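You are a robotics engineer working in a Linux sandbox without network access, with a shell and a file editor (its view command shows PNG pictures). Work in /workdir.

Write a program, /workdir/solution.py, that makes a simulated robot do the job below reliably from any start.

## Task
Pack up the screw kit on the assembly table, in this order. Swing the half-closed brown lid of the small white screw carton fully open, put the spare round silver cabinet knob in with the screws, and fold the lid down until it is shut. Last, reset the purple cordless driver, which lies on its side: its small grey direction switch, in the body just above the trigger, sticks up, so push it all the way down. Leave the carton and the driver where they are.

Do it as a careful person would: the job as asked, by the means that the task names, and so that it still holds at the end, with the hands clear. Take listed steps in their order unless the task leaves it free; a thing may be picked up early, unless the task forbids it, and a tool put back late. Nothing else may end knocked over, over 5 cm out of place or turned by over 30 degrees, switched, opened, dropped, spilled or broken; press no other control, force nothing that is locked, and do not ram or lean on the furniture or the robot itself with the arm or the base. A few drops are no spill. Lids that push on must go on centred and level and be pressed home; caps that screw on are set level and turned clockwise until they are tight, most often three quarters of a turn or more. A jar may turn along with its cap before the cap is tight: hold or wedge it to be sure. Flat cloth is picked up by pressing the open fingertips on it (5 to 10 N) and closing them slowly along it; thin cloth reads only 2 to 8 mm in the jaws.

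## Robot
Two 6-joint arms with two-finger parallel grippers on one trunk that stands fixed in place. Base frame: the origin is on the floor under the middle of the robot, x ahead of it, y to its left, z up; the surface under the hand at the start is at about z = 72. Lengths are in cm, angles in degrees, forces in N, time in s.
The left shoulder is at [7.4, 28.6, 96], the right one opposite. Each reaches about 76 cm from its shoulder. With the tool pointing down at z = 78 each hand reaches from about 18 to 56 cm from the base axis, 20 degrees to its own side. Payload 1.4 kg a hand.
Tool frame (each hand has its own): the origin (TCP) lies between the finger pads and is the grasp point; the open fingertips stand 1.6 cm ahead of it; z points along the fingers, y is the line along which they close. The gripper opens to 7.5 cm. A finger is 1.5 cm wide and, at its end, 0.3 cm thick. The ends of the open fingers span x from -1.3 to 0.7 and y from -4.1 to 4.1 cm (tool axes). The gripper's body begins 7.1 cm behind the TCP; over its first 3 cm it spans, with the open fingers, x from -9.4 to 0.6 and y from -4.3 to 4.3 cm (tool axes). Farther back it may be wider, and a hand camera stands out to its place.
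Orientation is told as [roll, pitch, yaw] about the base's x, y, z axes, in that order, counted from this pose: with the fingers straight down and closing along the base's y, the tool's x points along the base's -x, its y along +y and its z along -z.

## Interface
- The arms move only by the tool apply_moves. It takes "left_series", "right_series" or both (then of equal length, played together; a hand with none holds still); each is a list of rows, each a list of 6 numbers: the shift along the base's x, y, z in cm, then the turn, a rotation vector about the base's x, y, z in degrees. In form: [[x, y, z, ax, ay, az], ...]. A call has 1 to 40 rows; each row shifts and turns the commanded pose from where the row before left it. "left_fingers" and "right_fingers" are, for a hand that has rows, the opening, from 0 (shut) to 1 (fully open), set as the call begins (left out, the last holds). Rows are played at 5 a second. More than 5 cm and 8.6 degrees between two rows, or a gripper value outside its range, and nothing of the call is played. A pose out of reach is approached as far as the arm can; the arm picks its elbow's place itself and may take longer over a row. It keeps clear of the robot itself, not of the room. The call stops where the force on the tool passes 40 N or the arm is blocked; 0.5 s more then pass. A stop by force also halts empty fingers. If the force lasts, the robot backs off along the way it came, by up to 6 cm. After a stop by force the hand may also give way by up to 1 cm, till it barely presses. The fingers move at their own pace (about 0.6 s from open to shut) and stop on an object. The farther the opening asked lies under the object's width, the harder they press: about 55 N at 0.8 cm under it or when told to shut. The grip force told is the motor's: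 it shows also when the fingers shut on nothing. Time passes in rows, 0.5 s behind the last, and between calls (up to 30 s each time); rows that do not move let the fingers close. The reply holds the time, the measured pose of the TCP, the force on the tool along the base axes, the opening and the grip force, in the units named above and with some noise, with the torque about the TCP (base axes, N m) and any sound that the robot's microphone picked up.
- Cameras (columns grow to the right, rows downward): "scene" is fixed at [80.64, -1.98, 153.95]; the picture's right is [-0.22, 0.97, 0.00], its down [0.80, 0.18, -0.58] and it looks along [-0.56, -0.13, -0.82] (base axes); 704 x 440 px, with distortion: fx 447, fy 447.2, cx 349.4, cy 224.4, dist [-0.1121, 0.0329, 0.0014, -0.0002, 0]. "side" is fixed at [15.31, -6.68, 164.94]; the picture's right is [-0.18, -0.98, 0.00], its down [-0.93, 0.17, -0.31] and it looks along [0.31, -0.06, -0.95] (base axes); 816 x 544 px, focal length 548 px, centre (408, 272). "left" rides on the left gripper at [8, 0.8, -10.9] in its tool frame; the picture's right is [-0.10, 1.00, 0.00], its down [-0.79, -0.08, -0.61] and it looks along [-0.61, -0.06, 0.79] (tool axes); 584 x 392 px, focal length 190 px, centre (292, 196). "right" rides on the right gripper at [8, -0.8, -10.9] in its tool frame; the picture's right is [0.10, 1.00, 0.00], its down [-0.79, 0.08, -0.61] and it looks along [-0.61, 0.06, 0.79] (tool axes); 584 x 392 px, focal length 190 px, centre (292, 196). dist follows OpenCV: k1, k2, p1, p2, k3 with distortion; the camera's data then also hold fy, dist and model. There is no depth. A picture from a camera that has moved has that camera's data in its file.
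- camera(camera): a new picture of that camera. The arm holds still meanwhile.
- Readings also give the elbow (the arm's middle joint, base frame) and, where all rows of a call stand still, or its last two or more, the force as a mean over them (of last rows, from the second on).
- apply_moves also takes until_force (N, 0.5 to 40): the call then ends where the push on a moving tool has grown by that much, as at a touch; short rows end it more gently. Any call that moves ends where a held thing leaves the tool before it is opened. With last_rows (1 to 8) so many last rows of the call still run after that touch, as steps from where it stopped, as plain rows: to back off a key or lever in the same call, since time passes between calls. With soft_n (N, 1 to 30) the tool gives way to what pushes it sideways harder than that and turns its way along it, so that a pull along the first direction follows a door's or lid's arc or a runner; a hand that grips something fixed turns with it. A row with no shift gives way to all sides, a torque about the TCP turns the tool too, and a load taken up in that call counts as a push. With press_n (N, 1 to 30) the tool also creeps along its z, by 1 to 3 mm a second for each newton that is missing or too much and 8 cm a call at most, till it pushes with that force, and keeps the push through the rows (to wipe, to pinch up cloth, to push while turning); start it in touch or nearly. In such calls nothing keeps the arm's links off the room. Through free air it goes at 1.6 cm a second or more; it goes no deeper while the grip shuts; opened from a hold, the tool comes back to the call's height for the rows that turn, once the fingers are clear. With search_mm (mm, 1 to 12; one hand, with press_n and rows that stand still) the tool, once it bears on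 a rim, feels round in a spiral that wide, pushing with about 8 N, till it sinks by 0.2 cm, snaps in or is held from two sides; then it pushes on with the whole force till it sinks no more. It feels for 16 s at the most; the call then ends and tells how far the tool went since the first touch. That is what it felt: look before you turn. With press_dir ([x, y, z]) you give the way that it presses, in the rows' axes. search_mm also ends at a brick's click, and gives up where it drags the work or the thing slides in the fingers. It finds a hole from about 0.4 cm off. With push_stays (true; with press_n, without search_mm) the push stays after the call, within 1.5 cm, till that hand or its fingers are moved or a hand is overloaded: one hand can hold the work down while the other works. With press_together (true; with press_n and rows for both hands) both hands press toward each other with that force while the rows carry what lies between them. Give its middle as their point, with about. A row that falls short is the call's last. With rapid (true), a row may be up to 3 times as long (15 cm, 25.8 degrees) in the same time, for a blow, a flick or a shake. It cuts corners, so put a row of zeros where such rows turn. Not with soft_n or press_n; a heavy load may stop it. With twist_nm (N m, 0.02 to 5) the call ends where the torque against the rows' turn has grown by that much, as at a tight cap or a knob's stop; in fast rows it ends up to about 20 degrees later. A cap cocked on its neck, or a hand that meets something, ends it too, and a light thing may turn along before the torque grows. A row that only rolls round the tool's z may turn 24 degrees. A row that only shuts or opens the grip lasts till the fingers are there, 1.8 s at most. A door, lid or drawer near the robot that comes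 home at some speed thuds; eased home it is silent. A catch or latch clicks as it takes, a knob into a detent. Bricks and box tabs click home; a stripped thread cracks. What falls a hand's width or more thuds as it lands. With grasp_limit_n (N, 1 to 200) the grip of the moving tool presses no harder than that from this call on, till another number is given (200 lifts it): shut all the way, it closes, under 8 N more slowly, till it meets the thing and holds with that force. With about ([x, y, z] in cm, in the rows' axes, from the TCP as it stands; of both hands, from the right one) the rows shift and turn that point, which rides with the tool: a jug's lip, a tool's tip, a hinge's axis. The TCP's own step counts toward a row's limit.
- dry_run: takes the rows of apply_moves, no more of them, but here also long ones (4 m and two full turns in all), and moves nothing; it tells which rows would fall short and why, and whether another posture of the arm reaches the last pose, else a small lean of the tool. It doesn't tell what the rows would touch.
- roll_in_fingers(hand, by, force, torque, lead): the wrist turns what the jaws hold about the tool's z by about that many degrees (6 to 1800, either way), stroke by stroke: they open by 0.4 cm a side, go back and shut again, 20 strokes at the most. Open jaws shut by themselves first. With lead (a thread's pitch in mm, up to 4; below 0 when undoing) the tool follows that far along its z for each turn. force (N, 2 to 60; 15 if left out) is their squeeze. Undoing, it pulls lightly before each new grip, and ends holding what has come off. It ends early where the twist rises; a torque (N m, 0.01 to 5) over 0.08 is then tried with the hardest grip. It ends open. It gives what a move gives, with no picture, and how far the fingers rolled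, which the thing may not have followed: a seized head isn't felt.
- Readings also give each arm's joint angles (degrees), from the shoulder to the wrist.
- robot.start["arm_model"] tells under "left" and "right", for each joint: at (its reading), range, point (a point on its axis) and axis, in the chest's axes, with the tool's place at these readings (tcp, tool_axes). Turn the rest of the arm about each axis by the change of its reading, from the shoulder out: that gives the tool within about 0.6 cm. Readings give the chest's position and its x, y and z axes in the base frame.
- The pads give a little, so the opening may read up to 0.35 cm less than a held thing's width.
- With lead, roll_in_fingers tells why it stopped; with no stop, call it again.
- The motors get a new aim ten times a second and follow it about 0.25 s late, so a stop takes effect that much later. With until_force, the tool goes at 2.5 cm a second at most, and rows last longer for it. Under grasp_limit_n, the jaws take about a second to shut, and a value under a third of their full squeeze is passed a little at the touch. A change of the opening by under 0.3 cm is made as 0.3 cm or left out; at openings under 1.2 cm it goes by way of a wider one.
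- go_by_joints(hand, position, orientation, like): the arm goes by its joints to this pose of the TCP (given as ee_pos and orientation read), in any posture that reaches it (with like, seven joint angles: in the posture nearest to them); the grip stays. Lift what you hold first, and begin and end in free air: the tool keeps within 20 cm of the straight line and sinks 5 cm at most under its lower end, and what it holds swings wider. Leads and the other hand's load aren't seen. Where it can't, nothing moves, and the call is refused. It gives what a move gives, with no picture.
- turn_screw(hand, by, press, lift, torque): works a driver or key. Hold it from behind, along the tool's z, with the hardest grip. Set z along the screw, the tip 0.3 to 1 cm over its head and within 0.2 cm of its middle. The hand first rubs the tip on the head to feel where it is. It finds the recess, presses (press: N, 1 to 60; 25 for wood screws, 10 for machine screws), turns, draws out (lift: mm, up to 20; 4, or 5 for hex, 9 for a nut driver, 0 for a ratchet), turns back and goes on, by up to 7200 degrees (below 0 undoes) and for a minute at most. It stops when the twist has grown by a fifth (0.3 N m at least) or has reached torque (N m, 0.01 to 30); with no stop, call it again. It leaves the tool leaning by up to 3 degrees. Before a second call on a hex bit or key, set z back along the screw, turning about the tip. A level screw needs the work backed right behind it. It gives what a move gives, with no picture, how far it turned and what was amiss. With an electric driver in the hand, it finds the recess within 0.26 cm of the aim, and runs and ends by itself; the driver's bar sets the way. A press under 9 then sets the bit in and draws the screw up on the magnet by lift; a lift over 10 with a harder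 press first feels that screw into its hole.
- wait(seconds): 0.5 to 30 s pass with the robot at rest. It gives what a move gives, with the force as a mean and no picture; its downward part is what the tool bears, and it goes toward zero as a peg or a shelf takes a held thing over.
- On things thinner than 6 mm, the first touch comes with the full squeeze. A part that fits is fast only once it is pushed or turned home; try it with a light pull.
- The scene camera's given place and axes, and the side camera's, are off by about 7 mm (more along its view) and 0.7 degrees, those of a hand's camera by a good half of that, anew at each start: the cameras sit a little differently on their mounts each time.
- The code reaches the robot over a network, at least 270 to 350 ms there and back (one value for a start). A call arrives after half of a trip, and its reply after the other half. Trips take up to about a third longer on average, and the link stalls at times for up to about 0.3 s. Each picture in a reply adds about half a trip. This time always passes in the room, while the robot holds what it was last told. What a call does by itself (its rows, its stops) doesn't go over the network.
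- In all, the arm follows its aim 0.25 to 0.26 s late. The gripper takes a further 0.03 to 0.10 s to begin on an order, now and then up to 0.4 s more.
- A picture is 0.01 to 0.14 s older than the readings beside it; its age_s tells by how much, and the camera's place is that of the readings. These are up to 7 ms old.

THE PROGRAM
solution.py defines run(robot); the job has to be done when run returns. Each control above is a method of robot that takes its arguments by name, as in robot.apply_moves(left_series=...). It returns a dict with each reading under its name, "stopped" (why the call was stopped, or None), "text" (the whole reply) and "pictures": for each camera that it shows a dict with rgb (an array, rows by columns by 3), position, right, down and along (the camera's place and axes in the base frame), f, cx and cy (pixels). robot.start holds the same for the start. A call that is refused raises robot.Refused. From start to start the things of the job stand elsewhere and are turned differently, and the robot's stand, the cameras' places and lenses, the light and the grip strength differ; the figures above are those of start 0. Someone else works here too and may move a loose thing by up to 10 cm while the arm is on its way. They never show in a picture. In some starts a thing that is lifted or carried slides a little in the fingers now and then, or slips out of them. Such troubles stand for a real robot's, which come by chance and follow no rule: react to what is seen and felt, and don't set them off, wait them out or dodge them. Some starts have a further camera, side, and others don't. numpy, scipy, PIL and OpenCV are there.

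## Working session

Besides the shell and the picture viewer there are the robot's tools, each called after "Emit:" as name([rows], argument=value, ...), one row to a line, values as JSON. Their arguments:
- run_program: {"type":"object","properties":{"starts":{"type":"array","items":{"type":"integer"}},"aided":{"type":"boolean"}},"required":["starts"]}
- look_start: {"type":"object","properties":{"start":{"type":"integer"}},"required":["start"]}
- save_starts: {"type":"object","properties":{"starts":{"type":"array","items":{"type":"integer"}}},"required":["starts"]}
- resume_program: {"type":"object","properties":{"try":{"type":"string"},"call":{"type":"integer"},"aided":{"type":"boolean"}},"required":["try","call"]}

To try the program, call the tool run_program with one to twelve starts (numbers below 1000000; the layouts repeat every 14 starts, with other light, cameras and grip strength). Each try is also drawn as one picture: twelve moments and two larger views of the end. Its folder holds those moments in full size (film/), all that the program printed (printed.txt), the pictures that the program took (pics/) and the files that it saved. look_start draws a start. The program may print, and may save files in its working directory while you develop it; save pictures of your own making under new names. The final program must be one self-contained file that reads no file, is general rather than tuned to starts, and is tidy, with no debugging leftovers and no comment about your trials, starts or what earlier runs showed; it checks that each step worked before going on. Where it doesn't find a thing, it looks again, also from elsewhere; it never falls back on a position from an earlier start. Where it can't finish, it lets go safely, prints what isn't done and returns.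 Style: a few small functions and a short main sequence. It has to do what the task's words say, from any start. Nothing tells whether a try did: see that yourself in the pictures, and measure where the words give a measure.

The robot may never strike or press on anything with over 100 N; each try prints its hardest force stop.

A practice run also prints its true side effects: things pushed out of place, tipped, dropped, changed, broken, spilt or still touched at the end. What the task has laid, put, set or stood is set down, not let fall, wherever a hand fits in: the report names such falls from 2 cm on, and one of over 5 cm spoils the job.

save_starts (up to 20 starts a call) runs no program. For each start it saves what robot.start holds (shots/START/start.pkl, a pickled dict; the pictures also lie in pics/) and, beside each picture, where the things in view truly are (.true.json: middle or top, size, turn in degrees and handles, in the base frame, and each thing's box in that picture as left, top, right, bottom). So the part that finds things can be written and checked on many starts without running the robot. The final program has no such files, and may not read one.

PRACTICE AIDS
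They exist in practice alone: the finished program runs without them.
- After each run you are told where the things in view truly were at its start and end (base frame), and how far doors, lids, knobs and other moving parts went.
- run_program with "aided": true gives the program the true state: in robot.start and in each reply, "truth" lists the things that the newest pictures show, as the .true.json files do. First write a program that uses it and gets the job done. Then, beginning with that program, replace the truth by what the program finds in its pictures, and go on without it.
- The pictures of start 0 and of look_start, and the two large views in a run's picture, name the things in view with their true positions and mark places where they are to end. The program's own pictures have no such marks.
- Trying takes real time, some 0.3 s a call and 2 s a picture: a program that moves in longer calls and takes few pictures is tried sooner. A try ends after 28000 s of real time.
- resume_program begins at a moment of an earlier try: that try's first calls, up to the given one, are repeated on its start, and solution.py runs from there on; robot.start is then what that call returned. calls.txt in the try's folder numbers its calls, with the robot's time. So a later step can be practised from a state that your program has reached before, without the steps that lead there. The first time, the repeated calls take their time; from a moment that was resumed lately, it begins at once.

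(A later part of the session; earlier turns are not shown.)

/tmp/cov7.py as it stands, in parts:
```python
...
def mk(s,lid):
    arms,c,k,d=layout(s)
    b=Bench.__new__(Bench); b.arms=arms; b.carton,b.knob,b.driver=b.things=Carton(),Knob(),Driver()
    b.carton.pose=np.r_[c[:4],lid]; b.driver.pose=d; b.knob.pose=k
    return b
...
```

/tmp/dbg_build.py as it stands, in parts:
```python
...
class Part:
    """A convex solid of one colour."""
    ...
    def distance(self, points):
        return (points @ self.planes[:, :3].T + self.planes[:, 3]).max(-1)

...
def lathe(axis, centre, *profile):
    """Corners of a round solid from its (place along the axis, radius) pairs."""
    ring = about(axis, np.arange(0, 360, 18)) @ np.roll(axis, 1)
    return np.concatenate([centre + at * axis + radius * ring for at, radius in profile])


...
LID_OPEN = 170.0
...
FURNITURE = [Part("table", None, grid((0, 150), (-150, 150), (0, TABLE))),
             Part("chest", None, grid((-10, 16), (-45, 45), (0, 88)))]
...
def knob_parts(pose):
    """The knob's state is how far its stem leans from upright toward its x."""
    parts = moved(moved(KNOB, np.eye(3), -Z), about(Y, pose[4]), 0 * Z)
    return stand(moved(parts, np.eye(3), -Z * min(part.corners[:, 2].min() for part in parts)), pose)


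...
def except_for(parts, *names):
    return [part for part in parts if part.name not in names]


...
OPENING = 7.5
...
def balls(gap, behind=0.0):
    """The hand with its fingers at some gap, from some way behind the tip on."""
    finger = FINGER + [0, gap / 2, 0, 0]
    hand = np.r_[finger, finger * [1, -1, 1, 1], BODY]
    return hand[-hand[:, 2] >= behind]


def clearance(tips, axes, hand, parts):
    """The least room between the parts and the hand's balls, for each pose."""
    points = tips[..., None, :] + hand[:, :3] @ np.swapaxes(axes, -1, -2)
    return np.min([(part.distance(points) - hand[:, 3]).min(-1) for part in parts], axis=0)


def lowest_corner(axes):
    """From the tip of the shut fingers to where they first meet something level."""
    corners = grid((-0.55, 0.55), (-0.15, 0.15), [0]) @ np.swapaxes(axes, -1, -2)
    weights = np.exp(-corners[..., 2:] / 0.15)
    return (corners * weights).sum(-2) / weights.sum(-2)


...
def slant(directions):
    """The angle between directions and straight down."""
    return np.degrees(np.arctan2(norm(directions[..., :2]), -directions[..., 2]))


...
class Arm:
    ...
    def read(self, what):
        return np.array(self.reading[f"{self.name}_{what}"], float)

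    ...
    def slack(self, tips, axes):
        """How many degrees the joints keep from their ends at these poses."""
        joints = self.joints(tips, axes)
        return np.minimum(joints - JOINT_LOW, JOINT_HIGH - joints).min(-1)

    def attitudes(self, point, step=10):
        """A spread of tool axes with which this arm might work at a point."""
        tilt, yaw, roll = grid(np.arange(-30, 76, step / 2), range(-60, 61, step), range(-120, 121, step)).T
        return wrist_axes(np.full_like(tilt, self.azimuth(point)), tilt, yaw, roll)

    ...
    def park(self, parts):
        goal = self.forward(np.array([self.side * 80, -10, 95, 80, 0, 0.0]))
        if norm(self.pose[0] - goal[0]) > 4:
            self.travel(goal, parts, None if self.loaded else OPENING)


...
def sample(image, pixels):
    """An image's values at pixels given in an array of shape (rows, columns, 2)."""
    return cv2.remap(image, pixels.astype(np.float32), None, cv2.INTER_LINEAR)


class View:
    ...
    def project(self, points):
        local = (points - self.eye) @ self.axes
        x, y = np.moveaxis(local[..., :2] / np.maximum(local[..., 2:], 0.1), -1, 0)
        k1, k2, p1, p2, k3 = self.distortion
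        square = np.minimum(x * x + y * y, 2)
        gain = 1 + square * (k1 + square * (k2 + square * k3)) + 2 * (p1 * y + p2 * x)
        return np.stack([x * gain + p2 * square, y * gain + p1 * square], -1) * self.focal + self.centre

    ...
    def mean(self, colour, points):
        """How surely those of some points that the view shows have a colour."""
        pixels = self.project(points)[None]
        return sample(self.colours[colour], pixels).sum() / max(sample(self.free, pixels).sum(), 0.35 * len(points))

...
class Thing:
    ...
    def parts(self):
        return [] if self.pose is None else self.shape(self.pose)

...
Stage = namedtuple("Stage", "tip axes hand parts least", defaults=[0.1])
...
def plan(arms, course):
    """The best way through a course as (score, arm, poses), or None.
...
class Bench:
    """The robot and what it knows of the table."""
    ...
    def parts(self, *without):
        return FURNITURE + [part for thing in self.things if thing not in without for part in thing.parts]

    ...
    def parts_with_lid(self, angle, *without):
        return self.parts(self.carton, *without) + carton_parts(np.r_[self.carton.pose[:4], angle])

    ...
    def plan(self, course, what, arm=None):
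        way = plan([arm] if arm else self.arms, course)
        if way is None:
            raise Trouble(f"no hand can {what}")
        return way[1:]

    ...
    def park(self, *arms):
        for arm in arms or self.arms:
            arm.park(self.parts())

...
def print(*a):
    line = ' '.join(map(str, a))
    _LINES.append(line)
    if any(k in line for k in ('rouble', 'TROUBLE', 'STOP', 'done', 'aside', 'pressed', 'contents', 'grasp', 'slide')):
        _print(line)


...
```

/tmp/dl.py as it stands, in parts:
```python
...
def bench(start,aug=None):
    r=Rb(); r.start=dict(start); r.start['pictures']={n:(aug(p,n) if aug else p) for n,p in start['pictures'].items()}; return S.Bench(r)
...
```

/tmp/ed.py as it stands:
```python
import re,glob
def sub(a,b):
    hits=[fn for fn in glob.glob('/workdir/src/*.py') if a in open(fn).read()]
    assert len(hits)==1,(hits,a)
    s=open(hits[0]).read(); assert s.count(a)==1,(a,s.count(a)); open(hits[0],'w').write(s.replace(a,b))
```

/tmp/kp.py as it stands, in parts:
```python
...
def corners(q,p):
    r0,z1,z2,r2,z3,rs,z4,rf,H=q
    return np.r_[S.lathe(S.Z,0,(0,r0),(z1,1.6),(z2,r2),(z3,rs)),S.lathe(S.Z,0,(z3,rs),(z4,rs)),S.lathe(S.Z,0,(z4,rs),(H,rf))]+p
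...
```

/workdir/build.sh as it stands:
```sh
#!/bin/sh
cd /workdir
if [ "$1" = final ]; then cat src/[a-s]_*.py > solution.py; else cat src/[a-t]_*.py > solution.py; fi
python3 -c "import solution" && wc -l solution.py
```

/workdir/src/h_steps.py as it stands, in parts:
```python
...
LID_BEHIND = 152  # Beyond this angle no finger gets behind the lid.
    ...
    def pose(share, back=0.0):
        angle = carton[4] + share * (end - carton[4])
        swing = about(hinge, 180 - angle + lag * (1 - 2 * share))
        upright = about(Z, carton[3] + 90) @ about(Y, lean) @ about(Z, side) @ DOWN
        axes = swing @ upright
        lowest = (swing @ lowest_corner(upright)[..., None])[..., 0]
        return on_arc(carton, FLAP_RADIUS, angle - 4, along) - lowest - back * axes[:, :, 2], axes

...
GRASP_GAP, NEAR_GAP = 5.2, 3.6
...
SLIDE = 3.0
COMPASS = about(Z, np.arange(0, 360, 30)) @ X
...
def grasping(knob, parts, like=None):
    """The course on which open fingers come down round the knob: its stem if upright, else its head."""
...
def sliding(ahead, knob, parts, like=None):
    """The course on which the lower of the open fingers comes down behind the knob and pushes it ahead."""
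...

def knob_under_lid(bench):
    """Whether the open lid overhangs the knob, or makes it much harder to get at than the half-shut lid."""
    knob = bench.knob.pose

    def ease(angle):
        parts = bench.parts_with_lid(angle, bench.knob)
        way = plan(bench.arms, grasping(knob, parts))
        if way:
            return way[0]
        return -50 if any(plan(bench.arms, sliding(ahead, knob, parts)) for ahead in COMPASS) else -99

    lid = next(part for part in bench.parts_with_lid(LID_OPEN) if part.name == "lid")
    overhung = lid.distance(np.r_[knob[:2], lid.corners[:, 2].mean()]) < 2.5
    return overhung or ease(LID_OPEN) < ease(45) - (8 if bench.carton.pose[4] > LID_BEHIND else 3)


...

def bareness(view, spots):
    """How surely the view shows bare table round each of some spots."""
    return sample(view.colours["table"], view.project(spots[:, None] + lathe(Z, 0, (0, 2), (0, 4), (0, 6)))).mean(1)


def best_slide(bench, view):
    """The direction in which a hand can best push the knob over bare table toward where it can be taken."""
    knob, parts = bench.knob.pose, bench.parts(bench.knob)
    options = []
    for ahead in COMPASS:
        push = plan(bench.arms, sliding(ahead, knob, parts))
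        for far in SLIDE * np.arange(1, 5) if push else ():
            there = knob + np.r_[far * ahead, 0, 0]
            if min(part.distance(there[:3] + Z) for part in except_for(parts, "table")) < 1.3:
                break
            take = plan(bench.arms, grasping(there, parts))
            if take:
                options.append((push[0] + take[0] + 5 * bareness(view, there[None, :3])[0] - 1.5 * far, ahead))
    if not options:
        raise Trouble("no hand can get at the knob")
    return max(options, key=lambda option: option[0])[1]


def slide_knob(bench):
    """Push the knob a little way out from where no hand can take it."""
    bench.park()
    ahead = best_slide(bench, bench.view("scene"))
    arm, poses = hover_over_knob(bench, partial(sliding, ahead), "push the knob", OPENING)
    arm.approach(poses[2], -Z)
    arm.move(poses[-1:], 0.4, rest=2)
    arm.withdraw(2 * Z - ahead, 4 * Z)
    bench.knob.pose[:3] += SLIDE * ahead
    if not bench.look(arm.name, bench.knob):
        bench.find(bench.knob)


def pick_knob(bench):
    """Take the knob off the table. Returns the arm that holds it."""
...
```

```bash
cat /tmp/resume_tail.py; sed -n 1,60p /workdir/src/t_dbg.py; sed -n 200,249p /workdir/src/t_dbg.py; grep -n "" /workdir/runs/077_start303/calls.txt | sed -n 14,36p | tr '\n' ';'
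```

```text
def run(robot):
    wrapped = _Robot(robot)
    old = pickle.load(open('/workdir/shots/STARTNO/start.pkl', 'rb'))
    now = robot.wait(seconds=0.5)
    wrapped.start = {**old, **{k: v for k, v in now.items() if k != 'pictures'}}
    global _OLD
    _OLD = old
    try:
        _run(wrapped)
    finally:
        pickle.dump([dict(robot.start)] + LOG, open('log.pkl', 'wb'))
        open('debug.txt', 'w').write('\n'.join(_LINES))
        pickle.dump(MOVES, open('moves.pkl', 'wb'))


import pickle, time, traceback
np.set_printoptions(precision=2, suppress=True, linewidth=160)
LOG, MOVES = [], []
TRUTH = {}
_print, _LINES = print, []


def print(*a):
    line = ' '.join(map(str, a))
    _LINES.append(line)
    if any(k in line for k in ('rouble', 'TROUBLE', 'STOP', 'done', 'aside', 'pressed', 'contents', 'grasp', 'slide')):
        _print(line)


def _truth(reply):
    T = {t['name']: t for t in reply.get('truth', [])}
    TRUTH.clear()
    if 'open screw carton' in T:
        c = T['open screw carton']
        TRUTH['carton'] = np.array([*c['centre'][:2], 72, c['yaw'] + 180, T.get('carton lid', {}).get('now', np.nan)])
    if 'cabinet knob' in T:
        c = T['cabinet knob']
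        TRUTH['knob'] = np.array([*c['centre'][:2], c['foot_top_z'][0], 0, c['tilt']])
    if 'cordless driver direction switch' in T:
        c = T['cordless driver direction switch']
        TRUTH['driver'] = np.array([*c['centre'][:2], 72, -18, c['now']])


class _Robot:
    def __init__(self, robot):
        self._r = robot

    def __getattr__(self, name):
        return getattr(self._r, name)

    def camera(self, camera):
        r = self._r.camera(camera=camera)
        e = dict(r)
        e['tag'] = _STEP[-1]
        b = _BENCH[0]
        for arm in b.arms:
            if arm.name == camera:
                e['pose'], e['gap'], e['loaded'] = arm.pose, arm.gap, arm.loaded
                e['twist'], e['wobble'] = arm.twist, 2. if b.hand_cameras[camera].learnt else 3.
        e['known'] = {t.name: None if t.pose is None else t.pose.copy() for t in b.things}
        e['lid_known'] = b.carton.lid_known
        LOG.append(e)
        _truth(r)
        return r


_STEP, _BENCH = ['find'], []
_init, _look, _play, _route = Bench.__init__, Bench.look, Arm.play, Arm.route


def _new_init(self, robot):
    _BENCH.append(self)
    if _OLD:
                    try:
                        slide_knob(b)
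                    except Trouble as e:
                        print('slide test', e)
                    best_slide = _best
                    print('slide test', ahead, before[:2], b.knob.pose[:2])
                    break
            else:
                break
        _PUSH = None
if _ONLY_OPEN:
    def _run(robot):
        b = Bench(robot)
        survey(b)
        push_lid_home(b, LID_OPEN)


def run(robot):
    wrapped = _Robot(robot)
    if len(robot.start['pictures']) < 2:
        old = pickle.load(open(_RESUME + '/log.pkl', 'rb'))[0]
        now = robot.wait(seconds=0.5)
        wrapped.start = {**old, **{k: v for k, v in now.items() if k != 'pictures'}}
        for name in ('left', 'right'):
            wrapped.start['pictures'][name] = robot.camera(camera=name)['pictures'][name] if 0 else old['pictures'][name]
        global _OLD
        _OLD = old
    try:
        _run(wrapped)
    except Trouble as e:
        print('TROUBLE', e)
    finally:
        pickle.dump([dict(robot.start)] + LOG, open('log.pkl', 'wb'))
        open('debug.txt', 'w').write('\n'.join(_LINES))
        pickle.dump(MOVES, open('moves.pkl', 'wb'))


_hover, _hold = hover_over_knob, check_hold


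def hover_over_knob(bench, *a):
    arm, poses = _hover(bench, *a)
    a = poses[0][1]
    print('   grasp', arm.name, f'gap {arm.gap:.1f} bank {a[2, 1]:.2f} slant {slant(a[:, 2]):.0f}', arm.joints(*poses[2]).round(0))
    return arm, poses


def check_hold(arm):
    print(f'   hold {arm.gap:.2f}')
    _hold(arm)
14:14 41.9 s apply_moves;15:15 44.2 s apply_moves;16:16 45.4 s apply_moves;17:17 46.6 s apply_moves;18:18 49.4 s apply_moves;19:19 51.9 s apply_moves;20:20 53.4 s apply_moves;21:21 62.1 s apply_moves;22:22 62.4 s camera;23:23 73.9 s apply_moves;24:24 74.2 s camera;25:25 81.8 s apply_moves;26:26 82.2 s camera;27:27 86.9 s apply_moves;28:28 95.5 s apply_moves;29:29 96.3 s camera;30:30 135.3 s apply_moves;31:31 136.4 s apply_moves;32:32 136.7 s camera;33:33 148.1 s apply_moves;34:34 149.1 s apply_moves;35:35 149.5 s camera;36:36 160.6 s apply_moves;
```

```bash
cd /tmp; python3 - <<'E'
from ed import sub
sub("""def levelled(parts, level):""","""def with_solid_carton(parts):
    \"\"\"The parts with the carton as one lump, which a slight overlap cannot pass through as it can a thin wall.\"\"\"
    others = except_for(parts, "wall", "floor", "lid", "flap")
    return others + [Part("carton", None, np.concatenate([part.corners for part in parts if part not in others]))]


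def levelled(parts, level):""")
sub("""    parts, furniture = levelled(parts, knob[2]), levelled(FURNITURE, knob[2])
""","""    solids, furniture = levelled(with_solid_carton(parts), knob[2]), levelled(FURNITURE, knob[2])
""")
sub("""        stages = [Stage(first + up * Z, axes, hand, parts, -1) for up in (6, 3, 0)]
        return merit, stages + [Stage(first, axes, balls(OPENING), knob_parts(knob)),
                                Stage(last, axes, hand, furniture), Stage(last, axes, hand, parts, -1)]""",
"""        stages = [Stage(first + up * Z, axes, hand, solids, -1) for up in (6, 3, 0)]
        return merit, stages + [Stage(first, axes, balls(OPENING), knob_parts(knob)),
                                Stage(last, axes, hand, furniture), Stage(last, axes, hand, solids, -1)]""")
E
cd /workdir; ./build.sh final; cat > /tmp/bh3.py <<'E'
from cov7 import *
def job(a):
    s,xy=a; b=mk(s,40); b.knob.pose=np.r_[xy,72,0,0]; t=time.process_time(); out=f'{s%14} {xy}'
    under=knob_under_lid(b); out+=f' under {under}'
    if not under: b.carton.pose[4]=170
    for _ in range(6):
        g=plan(b.arms,grasping(b.knob.pose,b.parts(b.knob)))
        if g: out+=f' GRASP {g[1].name[0]} {g[0]:.0f}'; break
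        try: w=best_slide(b,None)
        except Trouble: out+=' NONE'; break
        p=plan(b.arms,sliding(w,b.knob.pose,b.parts(b.knob)))
        r=min(clearance(*q,balls(7.5,2),with_solid_carton(b.parts(b.knob))[2:]) for q in p[2])
        out+=f' | {np.degrees(np.arctan2(w[1],w[0])):.0f}{p[1].name[0]} room {r:.1f}'
        b.knob.pose=b.knob.pose+np.r_[3*w,0,0]
    return out+f' {time.process_time()-t:.0f}s'
if __name__=='__main__':
    J=[(303,xy) for xy in ((66.2,3.9),(66,0),(68,4),(70,4),(70,0),(66,6.5),(72,2),(65,2),(74,6))]+[(309,xy) for xy in ((62,3),(64,0),(64,6),(68,4),(73,-1),(72,4),(66,-6),(75,-4))]
    with Pool(2) as p:
        for r in p.imap(job,J): print(r,flush=True)
E
cd /tmp; OMP_NUM_THREADS=1 OPENBLAS_NUM_THREADS=1 timeout 570 python3 bh3.py
```

```text
1525 solution.py
9 (66.2, 3.9) under False | -90l room -0.9 NONE 130s
9 (66, 0) under False NONE 82s
9 (68, 4) under False | -90l room -0.3 | -90l room -0.8 | -90r room -0.8 | 180r room -0.2 | 180r room 0.1 GRASP r -9 266s
9 (70, 4) under False | 90l room -0.1 | 90l room 0.3 | 90l room 0.4 GRASP l -12 108s
9 (70, 0) under False | -90l room -0.4 GRASP r -15 42s
9 (66, 6.5) under False | -90l room -0.8 | -90l room -1.0 NONE 152s
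9 (72, 2) under False | -120l room -0.3 | -120l room -0.9 GRASP r -14 62s
```

```bash
pkill -f bh3.py; cd /workdir; grep -n "with_solid_carton" src/*.py; cat > /tmp/pf.py <<'E'
from cov7 import *
import cProfile, pstats
b=mk(303,40); b.knob.pose=np.r_[66.2,3.9,72,0,0]
pr=cProfile.Profile(); pr.enable()
for a in COMPASS[:4]:
    t=time.process_time(); p=plan(b.arms,sliding(a,b.knob.pose,b.parts(b.knob))); print(a,p and p[0],time.process_time()-t)
t=time.process_time(); p=plan(b.arms,grasping(b.knob.pose,b.parts(b.knob))); print(p and p[0],time.process_time()-t)
pr.disable(); pstats.Stats(pr).sort_stats('cumtime').print_stats(12)
E
cd /tmp; OMP_NUM_THREADS=1 OPENBLAS_NUM_THREADS=1 timeout 300 python3 pf.py | cut -c1-150 | grep -v "^$"
```

```text
src/b_model.py:118:def with_solid_carton(parts):
src/h_steps.py:173:    solids, furniture = levelled(with_solid_carton(parts), knob[2]), levelled(FURNITURE, knob[2])
[1. 0. 0.] None 1.5356703290000002
[0.9 0.5 0. ] None 1.5360751199999998
[0.5 0.9 0. ] None 1.6884983489999996
[0. 1. 0.] None 1.8216421
None 0.40265466999999955
         155944 function calls (155917 primitive calls) in 6.987 seconds
   Ordered by: cumulative time
   List reduced from 197 to 12 due to restriction <12>
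   ncalls  tottime  percall  cumtime  percall filename:lineno(function)
        5    0.036    0.007    6.973    1.395 /workdir/solution.py:884(plan)
     1390    0.149    0.000    4.622    0.003 /workdir/solution.py:222(clearance)
    14385    1.310    0.000    4.355    0.000 /workdir/solution.py:67(distance)
    33099    4.195    0.000    4.195    0.000 {method 'reduce' of 'numpy.ufunc' objects}
    16094    0.008    0.000    3.545    0.000 {method 'max' of 'numpy.ndarray' objects}
        8    0.010    0.001    2.050    0.256 /workdir/solution.py:1214(course)
       10    0.005    0.000    1.580    0.158 /workdir/solution.py:1173(hovering)
       10    0.001    0.000    1.568    0.157 {built-in method builtins.sum}
       60    0.000    0.000    1.567    0.026 /workdir/solution.py:1176(<genexpr>)
       50    0.058    0.001    1.567    0.031 /workdir/solution.py:185(hidden)
     1000    0.521    0.001    1.501    0.002 /workdir/solution.py:70(entry)
```

```bash
cat > /tmp/bh4.py <<'E'
from cov7 import *
def best(b,knob,gap,h):
    parts=with_solid_carton(b.parts(b.knob)); things=except_for(parts,'table','chest'); fur=FURNITURE
    spot=np.r_[knob[:2],knob[2]+h]; res=(-9,' ')
    for arm in b.arms:
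        axes=arm.attitudes(spot,5); axes=axes[(np.abs(axes[:,2,1])<0.5)&(arm.slack(spot,axes)>0)]
        if not len(axes): continue
        tips=spot+axes@[0.35,0,1]*[1,1,0]-lowest_corner(axes)*Z
        ok=(arm.slack(tips,axes)>1.5)&(clearance(tips,axes,balls(gap,2.5),fur)>0.1)
        axes,tips=axes[ok],tips[ok]
        if not len(axes): continue
        r=clearance(tips,axes,balls(gap),things)
        i=r.argmax()
        if r[i]>res[0]: res=(r[i],arm.name[0])
    return res
def job(a):
    s,xy=a; k=np.r_[xy,72,0,0]; out=f'{s%14} {str(xy):12s}'
    for lid in (40,170):
        b=mk(s,lid); out+=f'  lid {lid}:'
        for gap,h in ((5.2,1.55),(3.6,1.55),(3.6,2.1)):
            r=best(b,k,gap,h); out+=f' {r[0]:4.1f}{r[1]}'
    return out
if __name__=='__main__':
    J=[(303,xy) for xy in ((66.2,3.9),(66,0),(68,4),(70,4),(70,0),(66,6.5),(72,2),(65,2),(74,6))]+[(309,xy) for xy in ((62,3),(64,0),(64,6),(68,4),(73,-1),(72,4),(66,-6),(75,-4))]
    with Pool(2) as p:
        for r in p.imap(job,J): print(r,flush=True)
E
cd /tmp; OMP_NUM_THREADS=1 OPENBLAS_NUM_THREADS=1 timeout 400 python3 bh4.py
```

```text
9 (66.2, 3.9)   lid 40: -1.2l -1.1l -0.6l  lid 170: -1.7r -1.4r -1.4r
9 (66, 0)       lid 40: -1.8r -1.4r -1.4r  lid 170: -0.9r -1.0r -0.6r
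9 (68, 4)       lid 40: -0.5l -0.3l -0.1l  lid 170: -1.7l -1.4l -1.3l
9 (70, 4)       lid 40:  0.1l  0.1l  0.1l  lid 170: -0.7l -0.6l -0.3l
9 (70, 0)       lid 40: -0.9r -0.9r -0.4r  lid 170:  0.1r  0.1r  0.7r
9 (66, 6.5)     lid 40:  0.0l  0.2l  0.3l  lid 170: -1.5l -1.6l -1.6l
9 (72, 2)       lid 40: -0.4l -0.4l -0.3l  lid 170:  0.0l  0.0l  0.0l
9 (65, 2)       lid 40: -2.4l -2.0l -1.9l  lid 170: -1.3r -1.5r -1.0r
9 (74, 6)       lid 40: -0.1l -0.1l  1.8l  lid 170:  0.4l  0.4l  0.8l
1 (62, 3)       lid 40: -0.9l -0.9l -0.6l  lid 170: -0.5r -0.3r -0.1r
1 (64, 0)       lid 40:  0.7r  0.8r  1.2r  lid 170:  1.4r  1.4r  1.8r
1 (64, 6)       lid 40:  0.4l  0.9l  0.9l  lid 170: -1.0r -0.5r -0.4r
1 (68, 4)       lid 40:  1.7l  1.7l  1.7l  lid 170:  0.9r  0.9r  0.9r
1 (73, -1)      lid 40: -9.0  -9.0  -9.0   lid 170: -9.0  -9.0  -9.0 
1 (72, 4)       lid 40:  2.4l  2.4l  3.2l  lid 170:  1.3l  1.3l  1.6l
1 (66, -6)      lid 40:  1.2r  1.2r  1.4r  lid 170:  1.4r  1.6r  1.7r
1 (75, -4)      lid 40: -9.0  -9.0  -9.0   lid 170: -9.0  -9.0  -9.0 
```

```bash
cd /workdir; cp -r src tools/src_v3b; cd /tmp; python3 - <<'E'
from ed import sub
sub('''def with_solid_carton(parts):
    """The parts with the carton as one lump, which a slight overlap cannot pass through as it can a thin wall."""
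    others = except_for(parts, "wall", "floor", "lid", "flap")
    return others + [Part("carton", None, np.concatenate([part.corners for part in parts if part not in others]))]
''','''def corners_of(parts, *names):
    return np.concatenate([part.corners for part in parts if part.name in names or not names])


def solid(parts):
    """The things among the parts, filled in under the carton's lid and walls so that nothing passes through these."""
    lid = corners_of(parts, "lid", "flap")
    fillings = [Part("box", None, corners_of(parts, "wall")), Part("lid", None, np.r_[lid, lid * [1, 1, 0]])]
    return except_for(parts, "table", "chest", "wall", "floor", "lid", "flap") + fillings
''')
sub('''    corners = np.concatenate([part.corners for part in parts])
    return (corners.min(0) + corners.max(0)) / 2''','''    corners = corners_of(parts)
    return (corners.min(0) + corners.max(0)) / 2''')
sub('''    return np.where(value < least, np.inf, 4 * np.maximum(1 - value / wanted, 0) ** 2)''',
'''    return np.where(value < least, np.inf, 4 * np.maximum(1 - value / wanted, 0) ** 2 + 20 * np.maximum(-value, 0))''')
sub('''    solids, furniture = levelled(with_solid_carton(parts), knob[2]), levelled(FURNITURE, knob[2])
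''','''    things, furniture = solid(parts), levelled(FURNITURE, knob[2])
''')
sub('''        stages = [Stage(first + up * Z, axes, hand, solids, -1) for up in (6, 3, 0)]
        return merit, stages + [Stage(first, axes, balls(OPENING), knob_parts(knob)),
                                Stage(last, axes, hand, furniture), Stage(last, axes, hand, solids, -1)]''',
'''        stages = [Stage(first + up * Z, axes, hand, things, -BRUSH) for up in (6, 3, 0)]
        return merit, stages + [Stage(first, axes, balls(OPENING), knob_parts(knob)),
                                Stage(last, axes, hand, furniture), Stage(last, axes, hand, things, -BRUSH)]''')
sub('''    spot, parts = np.r_[head[:2], knob[2] + (0.6 if lying else 1.55)], levelled(parts, knob[2])
''','''    spot = np.r_[head[:2], knob[2] + (0.6 if lying else 1.55)]
    things, furniture = solid(parts), levelled(FURNITURE, knob[2])
''')
sub('''        hand, things = balls(GRASP_GAP), except_for(parts, "table")
        return merit, [Stage(hover, axes, hand, parts), Stage((hover + tips) / 2, axes, hand, parts),
                       Stage(tips, axes, balls(GRASP_GAP, 2.5), parts), Stage(tips, axes, hand, things)]''',
'''        stages = [Stage(tip, axes, balls(GRASP_GAP), things, -BRUSH) for tip in (hover, (hover + tips) / 2, tips)]
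        return merit, stages + [Stage(tips, axes, balls(GRASP_GAP, 2.5), furniture)]''')
sub("SLIDE = 3.0\n","""SLIDE = 3.0
BRUSH = 1.3  # Where there is no other way to the knob, the hand's outline may overlap a thing by so much.
AWKWARD = -20  # A grasp that scores less may be bettered by first pushing the knob elsewhere.
""")
sub('''def best_slide(bench, view):
    """The direction in which a hand can best push the knob over bare table toward where it can be taken."""
    knob, parts = bench.knob.pose, bench.parts(bench.knob)
    options = []
    for ahead in COMPASS:''','''def best_slide(bench):
    """The direction in which to push the knob over bare table before it is taken; None to take it where it is."""
    knob, parts = bench.knob.pose, bench.parts(bench.knob)
    take = plan(bench.arms, grasping(knob, parts))
    if take and take[0] > AWKWARD:
        return None
    bench.park()
    view, options = bench.view("scene"), [(take[0], None)] if take else []
    for ahead in COMPASS:''')
sub('''def slide_knob(bench):
    """Push the knob a little way out from where no hand can take it."""
    bench.park()
    ahead = best_slide(bench, bench.view("scene"))
''','''def slide_knob(bench, ahead):
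    """Push the knob a little way in some direction."""
''')
sub('''        if plan(bench.arms, grasping(bench.knob.pose, bench.parts(bench.knob))):
            break
        slide_knob(bench)
''','''        ahead = best_slide(bench)
        if ahead is None:
            break
        slide_knob(bench, ahead)
''')
E
cd /workdir; ./build.sh final; cat > /tmp/bh3.py <<'E'
from cov7 import *
Bench.park=lambda s,*a:None; Bench.view=lambda s,n:None
def job(a):
    s,xy=a; b=mk(s,40); 
    if xy: b.knob.pose=np.r_[xy,72,0,0]
    t=time.process_time(); out=f'{s%14} {b.knob.pose[:2]}'
    under=knob_under_lid(b); out+=f' under {under}'
    if not under: b.carton.pose[4]=170
    for _ in range(6):
        try: w=best_slide(b)
        except Trouble: out+=' NONE'; break
        if w is None:
            g=plan(b.arms,grasping(b.knob.pose,b.parts(b.knob)))
            r=min(clearance(*q,balls(5.2),solid(b.parts(b.knob))) for q in g[2])
            out+=f' GRASP {g[1].name[0]} {g[0]:.0f} room {r:.1f} slant {slant(g[2][0][1][:,2]):.0f}'; break
        p=plan(b.arms,sliding(w,b.knob.pose,b.parts(b.knob)))
        r=min(clearance(*q,balls(7.5,2),solid(b.parts(b.knob))) for q in p[2])
        out+=f' | {np.degrees(np.arctan2(w[1],w[0])):.0f}{p[1].name[0]} {p[0]:.0f} room {r:.1f}'
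        b.knob.pose=b.knob.pose+np.r_[3*w,0,0]
    return out+f' {time.process_time()-t:.0f}s'
if __name__=='__main__':
    J=[(s,None) for s in range(300,314)]+[(303,xy) for xy in ((66.2,3.9),(66,0),(68,4),(70,4),(70,0),(66,6.5),(72,2),(65,2),(74,6),(62.3,-8.3))]+[(309,xy) for xy in ((62,3),(64,0),(64,6),(68,4),(73,-1),(72,4),(66,-6),(75,-4))]
    with Pool(2) as p:
        for r in p.imap(job,J): print(r,flush=True)
E
cd /tmp; (OMP_NUM_THREADS=1 OPENBLAS_NUM_THREADS=1 timeout 1500 python3 bh3.py > bh3.out 2>&1 &) ; sleep 500; cat bh3.out
```

```text
1535 solution.py
6 [63.7 -2.5] under False GRASP r -4 room 2.3 slant 38 1s
7 [55.2 -8.5] under False GRASP r -1 room 1.4 slant 11 2s
8 [60.7 -2.7] under False GRASP r -2 room 2.6 slant 25 1s
9 [66.5  9.6] under True GRASP l -5 room 1.3 slant 31 1s
10 [59.6 13.3] under False GRASP l -1 room 8.7 slant 12 1s
11 [46.5  8.3] under False GRASP l -0 room 3.5 slant 0 3s
12 [59.6 10.5] under False GRASP l -1 room 7.4 slant 18 1s
13 [58.8  6.2] under False GRASP l -1 room 2.8 slant 23 1s
0 [54.2 -2. ] under False GRASP r -1 room 2.6 slant 17 2s
1 [69.2 -0.9] under False GRASP r -14 room 0.6 slant 53 1s
2 [60.  14.6] under False GRASP l -1 room 11.4 slant 12 1s
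3 [60.2 17.1] under False GRASP l -1 room 9.8 slant 7 1s
4 [48.4 13.1] under True GRASP l -0 room 5.2 slant 0 1s
5 [57.6  3.2] under False GRASP l -3 room 0.8 slant 30 2s
9 [66.2  3.9] under False | -90l -31 room -0.8 | 90r -31 room -0.6 | -90l -31 room -0.8 | 90r -31 room -0.6 | -90l -31 room -0.8 | 90r -31 room -0.6 215s
9 [66  0] under False | -60r -26 room -0.5 GRASP r -18 room -0.1 slant 48 38s
9 [68  4] under True | 120l -23 room -0.3 GRASP l -18 room -0.2 slant 38 34s
9 [70  4] under True | 90l -7 room -0.1 GRASP l -14 room 0.0 slant 53 27s
9 [70  0] under False | -90l -13 room -0.2 GRASP r -15 room 0.3 slant 53 29s
9 [66.   6.5] under True | 150l -8 room 0.7 GRASP l -15 room 0.1 slant 42 58s
9 [72  2] under False | -120l -7 room 0.2 | -90l -16 room -0.3 GRASP r -17 room 0.0 slant 55 51s
9 [65  2] under False NONE 77s
9 [74  6] under False | 90l -5 room 0.8 | 90l -4 room 0.7 | 90l -4 room 0.8 GRASP l -16 room 0.2 slant 53 52s
9 [62.3 -8.3] under False | 180r -9 room 0.4 GRASP r -7 room 0.3 slant 16 49s
```

```bash
cat /tmp/bh3.out | tail -8; pkill -f bh3.py; cd /workdir; python3 - <<'E'
s=open('src/h_steps.py').read()
a=s.index('def knob_under_lid'); b=s.index('def check_hold')
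c=s.index('def bareness'); d=s.index('def slide_knob')
new='''def bareness(view, spots):
    """How surely the view shows bare table round each of some spots."""
    return sample(view.colours["table"], view.project(spots[:, None] + lathe(Z, 0, (0, 2), (0, 4), (0, 6)))).mean(1)


def way_to_knob(bench, parts):
    """The best way to get at the knob as (score, ahead): where to push it first, or None to take it as it is."""
    knob = bench.knob.pose
    take = plan(bench.arms, grasping(knob, parts))
    options = [(take[0] if take else -np.inf, None)]
    if options[0][0] > AWKWARD:
        return options[0]
    bench.park()
    view = bench.view("scene")
    for ahead in COMPASS:
        push = plan(bench.arms, sliding(ahead, knob, parts))
        for count in range(1, 5) if push else ():
            there = knob + np.r_[count * SLIDE * ahead, 0, 0]
            if min(part.distance(there[:3] + Z) for part in except_for(parts, "table")) < 1.3:
                break
            take = plan(bench.arms, grasping(there, parts))
            if take:
                options.append((count * (push[0] - 3) + take[0] + 5 * bareness(view, there[None, :3])[0], ahead))
    return max(options, key=lambda option: option[0])


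def knob_under_lid(bench):
    """Whether the open lid overhangs the knob, or makes it much harder to get at than the half-shut lid."""
    def ease(angle):
        return way_to_knob(bench, bench.parts_with_lid(angle, bench.knob))[0]

    lid = next(part for part in bench.parts_with_lid(LID_OPEN) if part.name == "lid")
    overhung = lid.distance(np.r_[bench.knob.pose[:2], lid.corners[:, 2].mean()]) < 2.5
    return overhung or ease(LID_OPEN) < ease(45) - (8 if bench.carton.pose[4] > LID_BEHIND else 3)


'''
s=s[:a]+new+s[b:c]+s[d:]
s=s.replace("ahead = best_slide(bench)","ahead = way_to_knob(bench, bench.parts(bench.knob))[1]")
open('src/h_steps.py','w').write(s)
E
./build.sh final; cd /tmp; sed -i 's/try: w=best_slide(b)/try: w=way_to_knob(b,b.parts(b.knob))[1]/; s/            r=min(clearance(\*q,balls(5.2)/            if not g: out+=" NONE"; break\n            r=min(clearance(*q,balls(5.2)/; s/J=\[(s,None) for s in range(300,314)\]+/J=[(303,None),(309,None)]+/' bh3.py; (OMP_NUM_THREADS=1 OPENBLAS_NUM_THREADS=1 timeout 1500 python3 bh3.py > bh3.out 2>&1 &) ; sleep 560; cat bh3.out
```

```text
9 [68  4] under True | 120l -23 room -0.3 GRASP l -18 room -0.2 slant 38 34s
9 [70  4] under True | 90l -7 room -0.1 GRASP l -14 room 0.0 slant 53 27s
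9 [70  0] under False | -90l -13 room -0.2 GRASP r -15 room 0.3 slant 53 29s
9 [66.   6.5] under True | 150l -8 room 0.7 GRASP l -15 room 0.1 slant 42 58s
9 [72  2] under False | -120l -7 room 0.2 | -90l -16 room -0.3 GRASP r -17 room 0.0 slant 55 51s
9 [65  2] under False NONE 77s
9 [74  6] under False | 90l -5 room 0.8 | 90l -4 room 0.7 | 90l -4 room 0.8 GRASP l -16 room 0.2 slant 53 52s
9 [62.3 -8.3] under False | 180r -9 room 0.4 GRASP r -7 room 0.3 slant 16 49s
1528 solution.py
9 [66.5  9.6] under True GRASP l -5 room 1.3 slant 31 36s
1 [69.2 -0.9] under False GRASP r -14 room 0.6 slant 53 1s
9 [66.2  3.9] under True | -90l -14 room 0.3 | 30r -39 room -1.1 | 90l -30 room -0.7 | 120l -11 room 0.1 GRASP l -9 room 0.6 slant 33 166s
9 [66  0] under False | -60r -26 room -0.5 GRASP r -18 room -0.1 slant 48 100s
9 [68  4] under False | -90l -13 room -0.3 GRASP r -41 room -0.8 slant 56 126s
9 [70  4] under True | 90l -7 room -0.1 GRASP l -14 room 0.0 slant 53 73s
9 [70  0] under False | -90l -13 room -0.2 GRASP r -15 room 0.3 slant 53 72s
9 [66.   6.5] under True | 30l -9 room 0.3 GRASP l -11 room 0.4 slant 52 92s
9 [72  2] under False | -120l -7 room 0.2 | -90l -16 room -0.3 GRASP r -17 room 0.0 slant 55 69s
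9 [65  2] under False NONE 68s
9 [74  6] under True | 120l -10 room 0.3 GRASP l -14 room 0.3 slant 55 34s
9 [62.3 -8.3] under False | 180r -9 room 0.4 GRASP r -7 room 0.3 slant 16 127s
```

```bash
pkill -f bh3.py; cd /workdir; grep -n "^_[A-Z_, ]* = " src/t_dbg.py; sed -n 110,150p src/t_dbg.py | cut -c1-170
```

```text
54:_STEP, _BENCH = ['find'], []
143:_ONLY_OPEN, _NO_SIDE, _DROP, _COLLECT = False, False, 0, False
144:_OLD, _RESUME = None, '/workdir/runs/024_start4'
145:_TRACE, _TRACE_CAM = (), 'scene'
184:_PUSH = None


_contents, _bear = Carton.contents, Arm.bear_down


def _new_contents(self, view):
    r = _contents(self, view)
    print(f'   contents {r:.2f}')
    return r


def _new_bear(self, goal, force):
    _bear(self, goal, force)
    print('   pressed', (self.pose[0] - goal[0]) @ about(Z, -18), self.read('ft_force').round(0))


Carton.contents, Arm.bear_down = _new_contents, _new_bear


def _wrap(f):
    def g(*a, **k):
        _STEP.append(f.__name__)
        print(f.__name__, max(a.reading['t'] for a in _BENCH[0].arms))
        try:
            r = f(*a, **k)
            if f.__name__ == 'switch_height':
                print('   height', r, 'true', TRUTH.get('driver', [None] * 5)[4])
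            return r
        finally:
            _STEP.pop()
    return g


_ONLY_OPEN, _NO_SIDE, _DROP, _COLLECT = False, False, 0, False
_OLD, _RESUME = None, '/workdir/runs/024_start4'
_TRACE, _TRACE_CAM = (), 'scene'
Bench.__init__, Bench.look, Arm.play, Arm.route = _new_init, _new_look, _new_play, _new_route
for _n in ('sweep_lid', 'raise_lid', 'pick_knob', 'pack_knob', 'reset_switch', 'move_knob_aside', 'knob_packed', 'set_down', 'let_go', 'switch_height', 'slide_knob'):
    if _n in globals():
        globals()[_n] = _wrap(globals()[_n])
_run = run
```

```bash
cd /workdir; sed -i "s#'/workdir/runs/024_start4'#'/workdir/runs/077_start303'#" src/t_dbg.py; ./build.sh
```

```text
1777 solution.py
```

Emit:
resume_program(try="077_start303", call=28, aided=true)

```text
start 303: the program ran to its end; ended at 1468 s after 211 calls; force stops 1, the hardest at 40 N; side effects: screw carton tipped; screw carton was pushed out of place; picture: runs/078_start303/film.png
truly, at the start (base frame, cm): carton lid middle [55.8, 2.9, 83.1], turned to 39.8 degrees (shut 0.0, open 170.0); cabinet knob middle [66.5, 9.6, 73.3], turned 90.0 degrees; open screw carton middle [55.9, 2.1, 75.7], turned 95.0 degrees; cordless driver direction switch middle [62.2, -16.0, 75.5], slid to 0.8 (shut 0.0, open 0.8); carcass screw middle [51.7, 0.4, 72.8], turned 101.0 degrees; carcass screw middle [53.9, 1.1, 72.8], turned 96.0 degrees; carcass screw middle [55.6, 3.4, 72.8], turned 93.0 degrees; carcass screw middle [58.1, 1.3, 72.8], turned 100.0 degrees; carcass screw middle [60.2, 3.4, 72.8], turned 102.0 degrees
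truly, at the end (base frame, cm): carton lid middle [62.1, 1.5, 78.0], turned to 0.0 degrees (shut 0.0, open 170.0); cabinet knob middle [66.5, 1.0, 73.3], turned 112.0 degrees; open screw carton middle [58.5, 0.2, 78.0], turned 117.0 degrees; cordless driver direction switch middle [62.2, -16.0, 75.5], slid to 0.8 (shut 0.0, open 0.8)
truly, parts that move: carton lid turns from 0 (shut) to 170 (open) degrees: 39.8 at the start, -0 to 39.8 on the way, 0 at the end; cordless driver direction switch slides from 0 (shut) to 8 (open) mm: 8 at the start, 8 to 8 on the way, 8 at the end; cordless driver trigger slides from 0 (shut) to 8 (open) mm: -0 at the start, -0 to -0 on the way, -0 at the end; cordless driver chuck turns from 0 (shut) to 360 (open) degrees: -0 at the start, -0 to -0 on the way, -0 at the end; battery release button turns from 0 (shut) to 10 (open) degrees: -0 at the start, -0 to -0 on the way, -0 at the end
move_knob_aside 96.9
slide_knob 96.9
Trouble: the knob does not stay in its place.
move_knob_aside 345.0
slide_knob 345.0
Trouble: no hand can push the knob.
move_knob_aside 481.1
slide_knob 481.1
Trouble: no hand can push the knob.
move_knob_aside 615.0
slide_knob 615.0
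Trouble: no hand can push the knob.
move_knob_aside 751.0
slide_knob 751.0
   grasp left gap 7.5 bank 0.97 slant 81 [ -11.   74.   59.  -12.  -73. -109.]
  STOP left stopped in row 12 (left hand): the force on the tool passed its limit at 40 N (the readings are from after the stop); the commanded pose is now the measured one | []
Trouble: the left hand was stopped.
Trouble: the carton is nowhere to be seen.
Trouble: the carton is nowhere to be seen.
Trouble: the carton is nowhere to be seen.
Not done: open the lid, put the knob in, shut the lid, reset the switch.
```

```bash
cd /workdir; cut -c1-130 runs/078_start303/debug.txt | grep -v "scene driver" | head -70
```

```text
cameras ['scene', 'right', 'left', 'side']
  #1 scene carton [ 56.    2.7  72.2 274.3  40. ] c0.82 e0.92 err [ 0.1  0.6  0.2 -0.7  0.2]
  #1 scene knob [66.1  4.6 72.  -0.  -0. ] c0.83 e0.96 err [-0.1  0.7 -0.  -0.  -0. ]
move_knob_aside 96.9
pick_knob 96.9
slide_knob 96.9
  #6 left carton [ 56.4   1.   72.8 274.8  40. ] c0.88 e0.93 err [ 0.5 -1.1  0.8 -0.2  0.2]
  #6 left knob NOT SEEN []
  #7 left knob [67.3  2.8 72.9  0.1 -0. ] c0.80 e0.89 err [ 1.1 -1.1  0.9  0.1 -0. ]
  #8 left knob NOT SEEN []
  #9 scene carton [ 55.9   2.7  72.1 274.3  40. ] c0.82 e0.91 err [ 0.   0.6  0.1 -0.7  0.2]
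  #9 scene knob [66.1  4.6 72.   0.  -0. ] c0.83 e1.00 err [-0.1  0.7 -0.   0.  -0. ]
  #10 left carton [ 56.3   1.1  72.7 274.7  40. ] c0.89 e0.92 err [ 0.4 -1.   0.7 -0.3  0.2]
  #10 left knob NOT SEEN []
  #11 left knob [66.4  3.5 73.5  0.2 -0. ] c0.77 e0.83 err [ 0.2 -0.4  1.5  0.2 -0. ]
  #12 left knob NOT SEEN []
  #13 scene carton [ 56.    2.7  72.1 274.4  40. ] c0.81 e0.93 err [ 0.1  0.6  0.1 -0.6  0.2]
  #13 scene knob [66.1  4.6 72.   0.  -0. ] c0.82 e0.96 err [-0.1  0.7 -0.   0.  -0. ]
  #14 left carton [ 56.4   1.1  72.7 274.7  40. ] c0.88 e0.91 err [ 0.5 -1.   0.7 -0.3  0.2]
  #14 left knob NOT SEEN []
  #15 left knob NOT SEEN []
  #16 scene carton [ 56.    2.7  72.2 274.3  40. ] c0.82 e0.90 err [ 0.1  0.6  0.2 -0.7  0.2]
  #16 scene knob [66.1  4.5 72.   0.  -0. ] c0.81 e0.96 err [-0.1  0.6  0.   0.  -0. ]
  #17 left carton [ 56.3   1.1  72.7 274.7  40. ] c0.89 e0.93 err [ 0.4 -1.   0.7 -0.3  0.2]
  #17 left knob NOT SEEN []
  #18 left knob NOT SEEN []
  #19 scene carton [ 56.    2.7  72.1 274.3  40. ] c0.82 e0.94 err [ 0.1  0.6  0.1 -0.7  0.2]
  #19 scene knob [66.1  4.6 72.  -0.  -0. ] c0.82 e1.00 err [-0.1  0.7 -0.  -0.  -0. ]
Trouble: the knob does not stay in its place.
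let_go 323.3
  #20 scene carton [ 55.9   2.7  72.1 274.3  40.1] c0.82 e0.91 err [ 0.   0.6  0.1 -0.7  0.3]
  #21 left carton [ 55.9   0.7  73.1 274.6  39.5] c0.82 e0.93 err [ 0.  -1.4  1.1 -0.4 -0.3]
move_knob_aside 345.0
pick_knob 345.0
slide_knob 345.0
  #26 left knob NOT SEEN []
  #27 scene carton [ 56.    3.   72.3 274.3  39.5] c0.82 e0.93 err [ 0.1  0.9  0.3 -0.7 -0.3]
  #27 scene knob [66.1  4.6 72.  -0.1 -0. ] c0.83 e1.00 err [-0.1  0.7 -0.  -0.1 -0. ]
Trouble: no hand can push the knob.
let_go 458.9
  #28 scene carton [ 56.    2.7  72.2 274.2  40. ] c0.82 e0.90 err [ 0.1  0.6  0.2 -0.8  0.2]
  #29 left carton [ 55.9   1.2  73.3 274.5  37.7] c0.85 e0.85 err [ 0.  -0.9  1.3 -0.5 -2.1]
move_knob_aside 481.1
pick_knob 481.1
slide_knob 481.1
  #34 left knob NOT SEEN []
  #35 scene carton [ 56.1   3.9  72.9 274.3  37.7] c0.79 e0.83 err [ 0.2  1.8  0.9 -0.7 -2.1]
  #35 scene knob [66.1  4.6 72.  -0.  -0. ] c0.82 e0.96 err [-0.1  0.7 -0.  -0.  -0. ]
Trouble: no hand can push the knob.
let_go 592.4
  #36 scene carton [ 55.9   2.9  72.2 274.1  40. ] c0.82 e0.90 err [-0.   0.8  0.2 -0.9  0.2]
  #37 left carton [ 56.    1.1  73.1 274.4  38.6] c0.84 e0.89 err [ 0.1 -1.   1.1 -0.6 -1.2]
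move_knob_aside 615.0
pick_knob 615.0
slide_knob 615.0
  #42 left knob NOT SEEN []
  #43 scene carton [ 56.    3.4  72.6 274.2  38.6] c0.81 e0.87 err [ 0.1  1.3  0.6 -0.8 -1.2]
  #43 scene knob [66.1  4.6 72.   0.1 -0. ] c0.83 e0.92 err [-0.1  0.7 -0.   0.1 -0. ]
Trouble: no hand can push the knob.
let_go 730.1
  #44 scene carton [ 56.    2.8  72.2 274.2  40. ] c0.81 e0.89 err [ 0.1  0.7  0.2 -0.8  0.2]
  #45 left carton [ 56.    1.4  73.3 274.3  36.6] c0.85 e0.91 err [ 0.1 -0.7  1.3 -0.7 -3.2]
move_knob_aside 751.0
pick_knob 751.0
slide_knob 751.0
  #50 left knob [65.   3.3 73.6 -0.5 -0. ] c0.78 e0.93 err [-1.2 -0.6  1.6 -0.5 -0. ]
  #51 left knob [65.   3.3 73.6 -0.1 -0. ] c0.80 e0.98 err [-1.2 -0.6  1.6 -0.1 -0. ]
   grasp left gap 7.5 bank 0.97 slant 81 [ -11.   74.   59.  -12.  -73. -109.]
  STOP left stopped in row 12 (left hand): the force on the tool passed its limit at 40 N (the readings are from after the stop); 
Trouble: the left hand was stopped.
```

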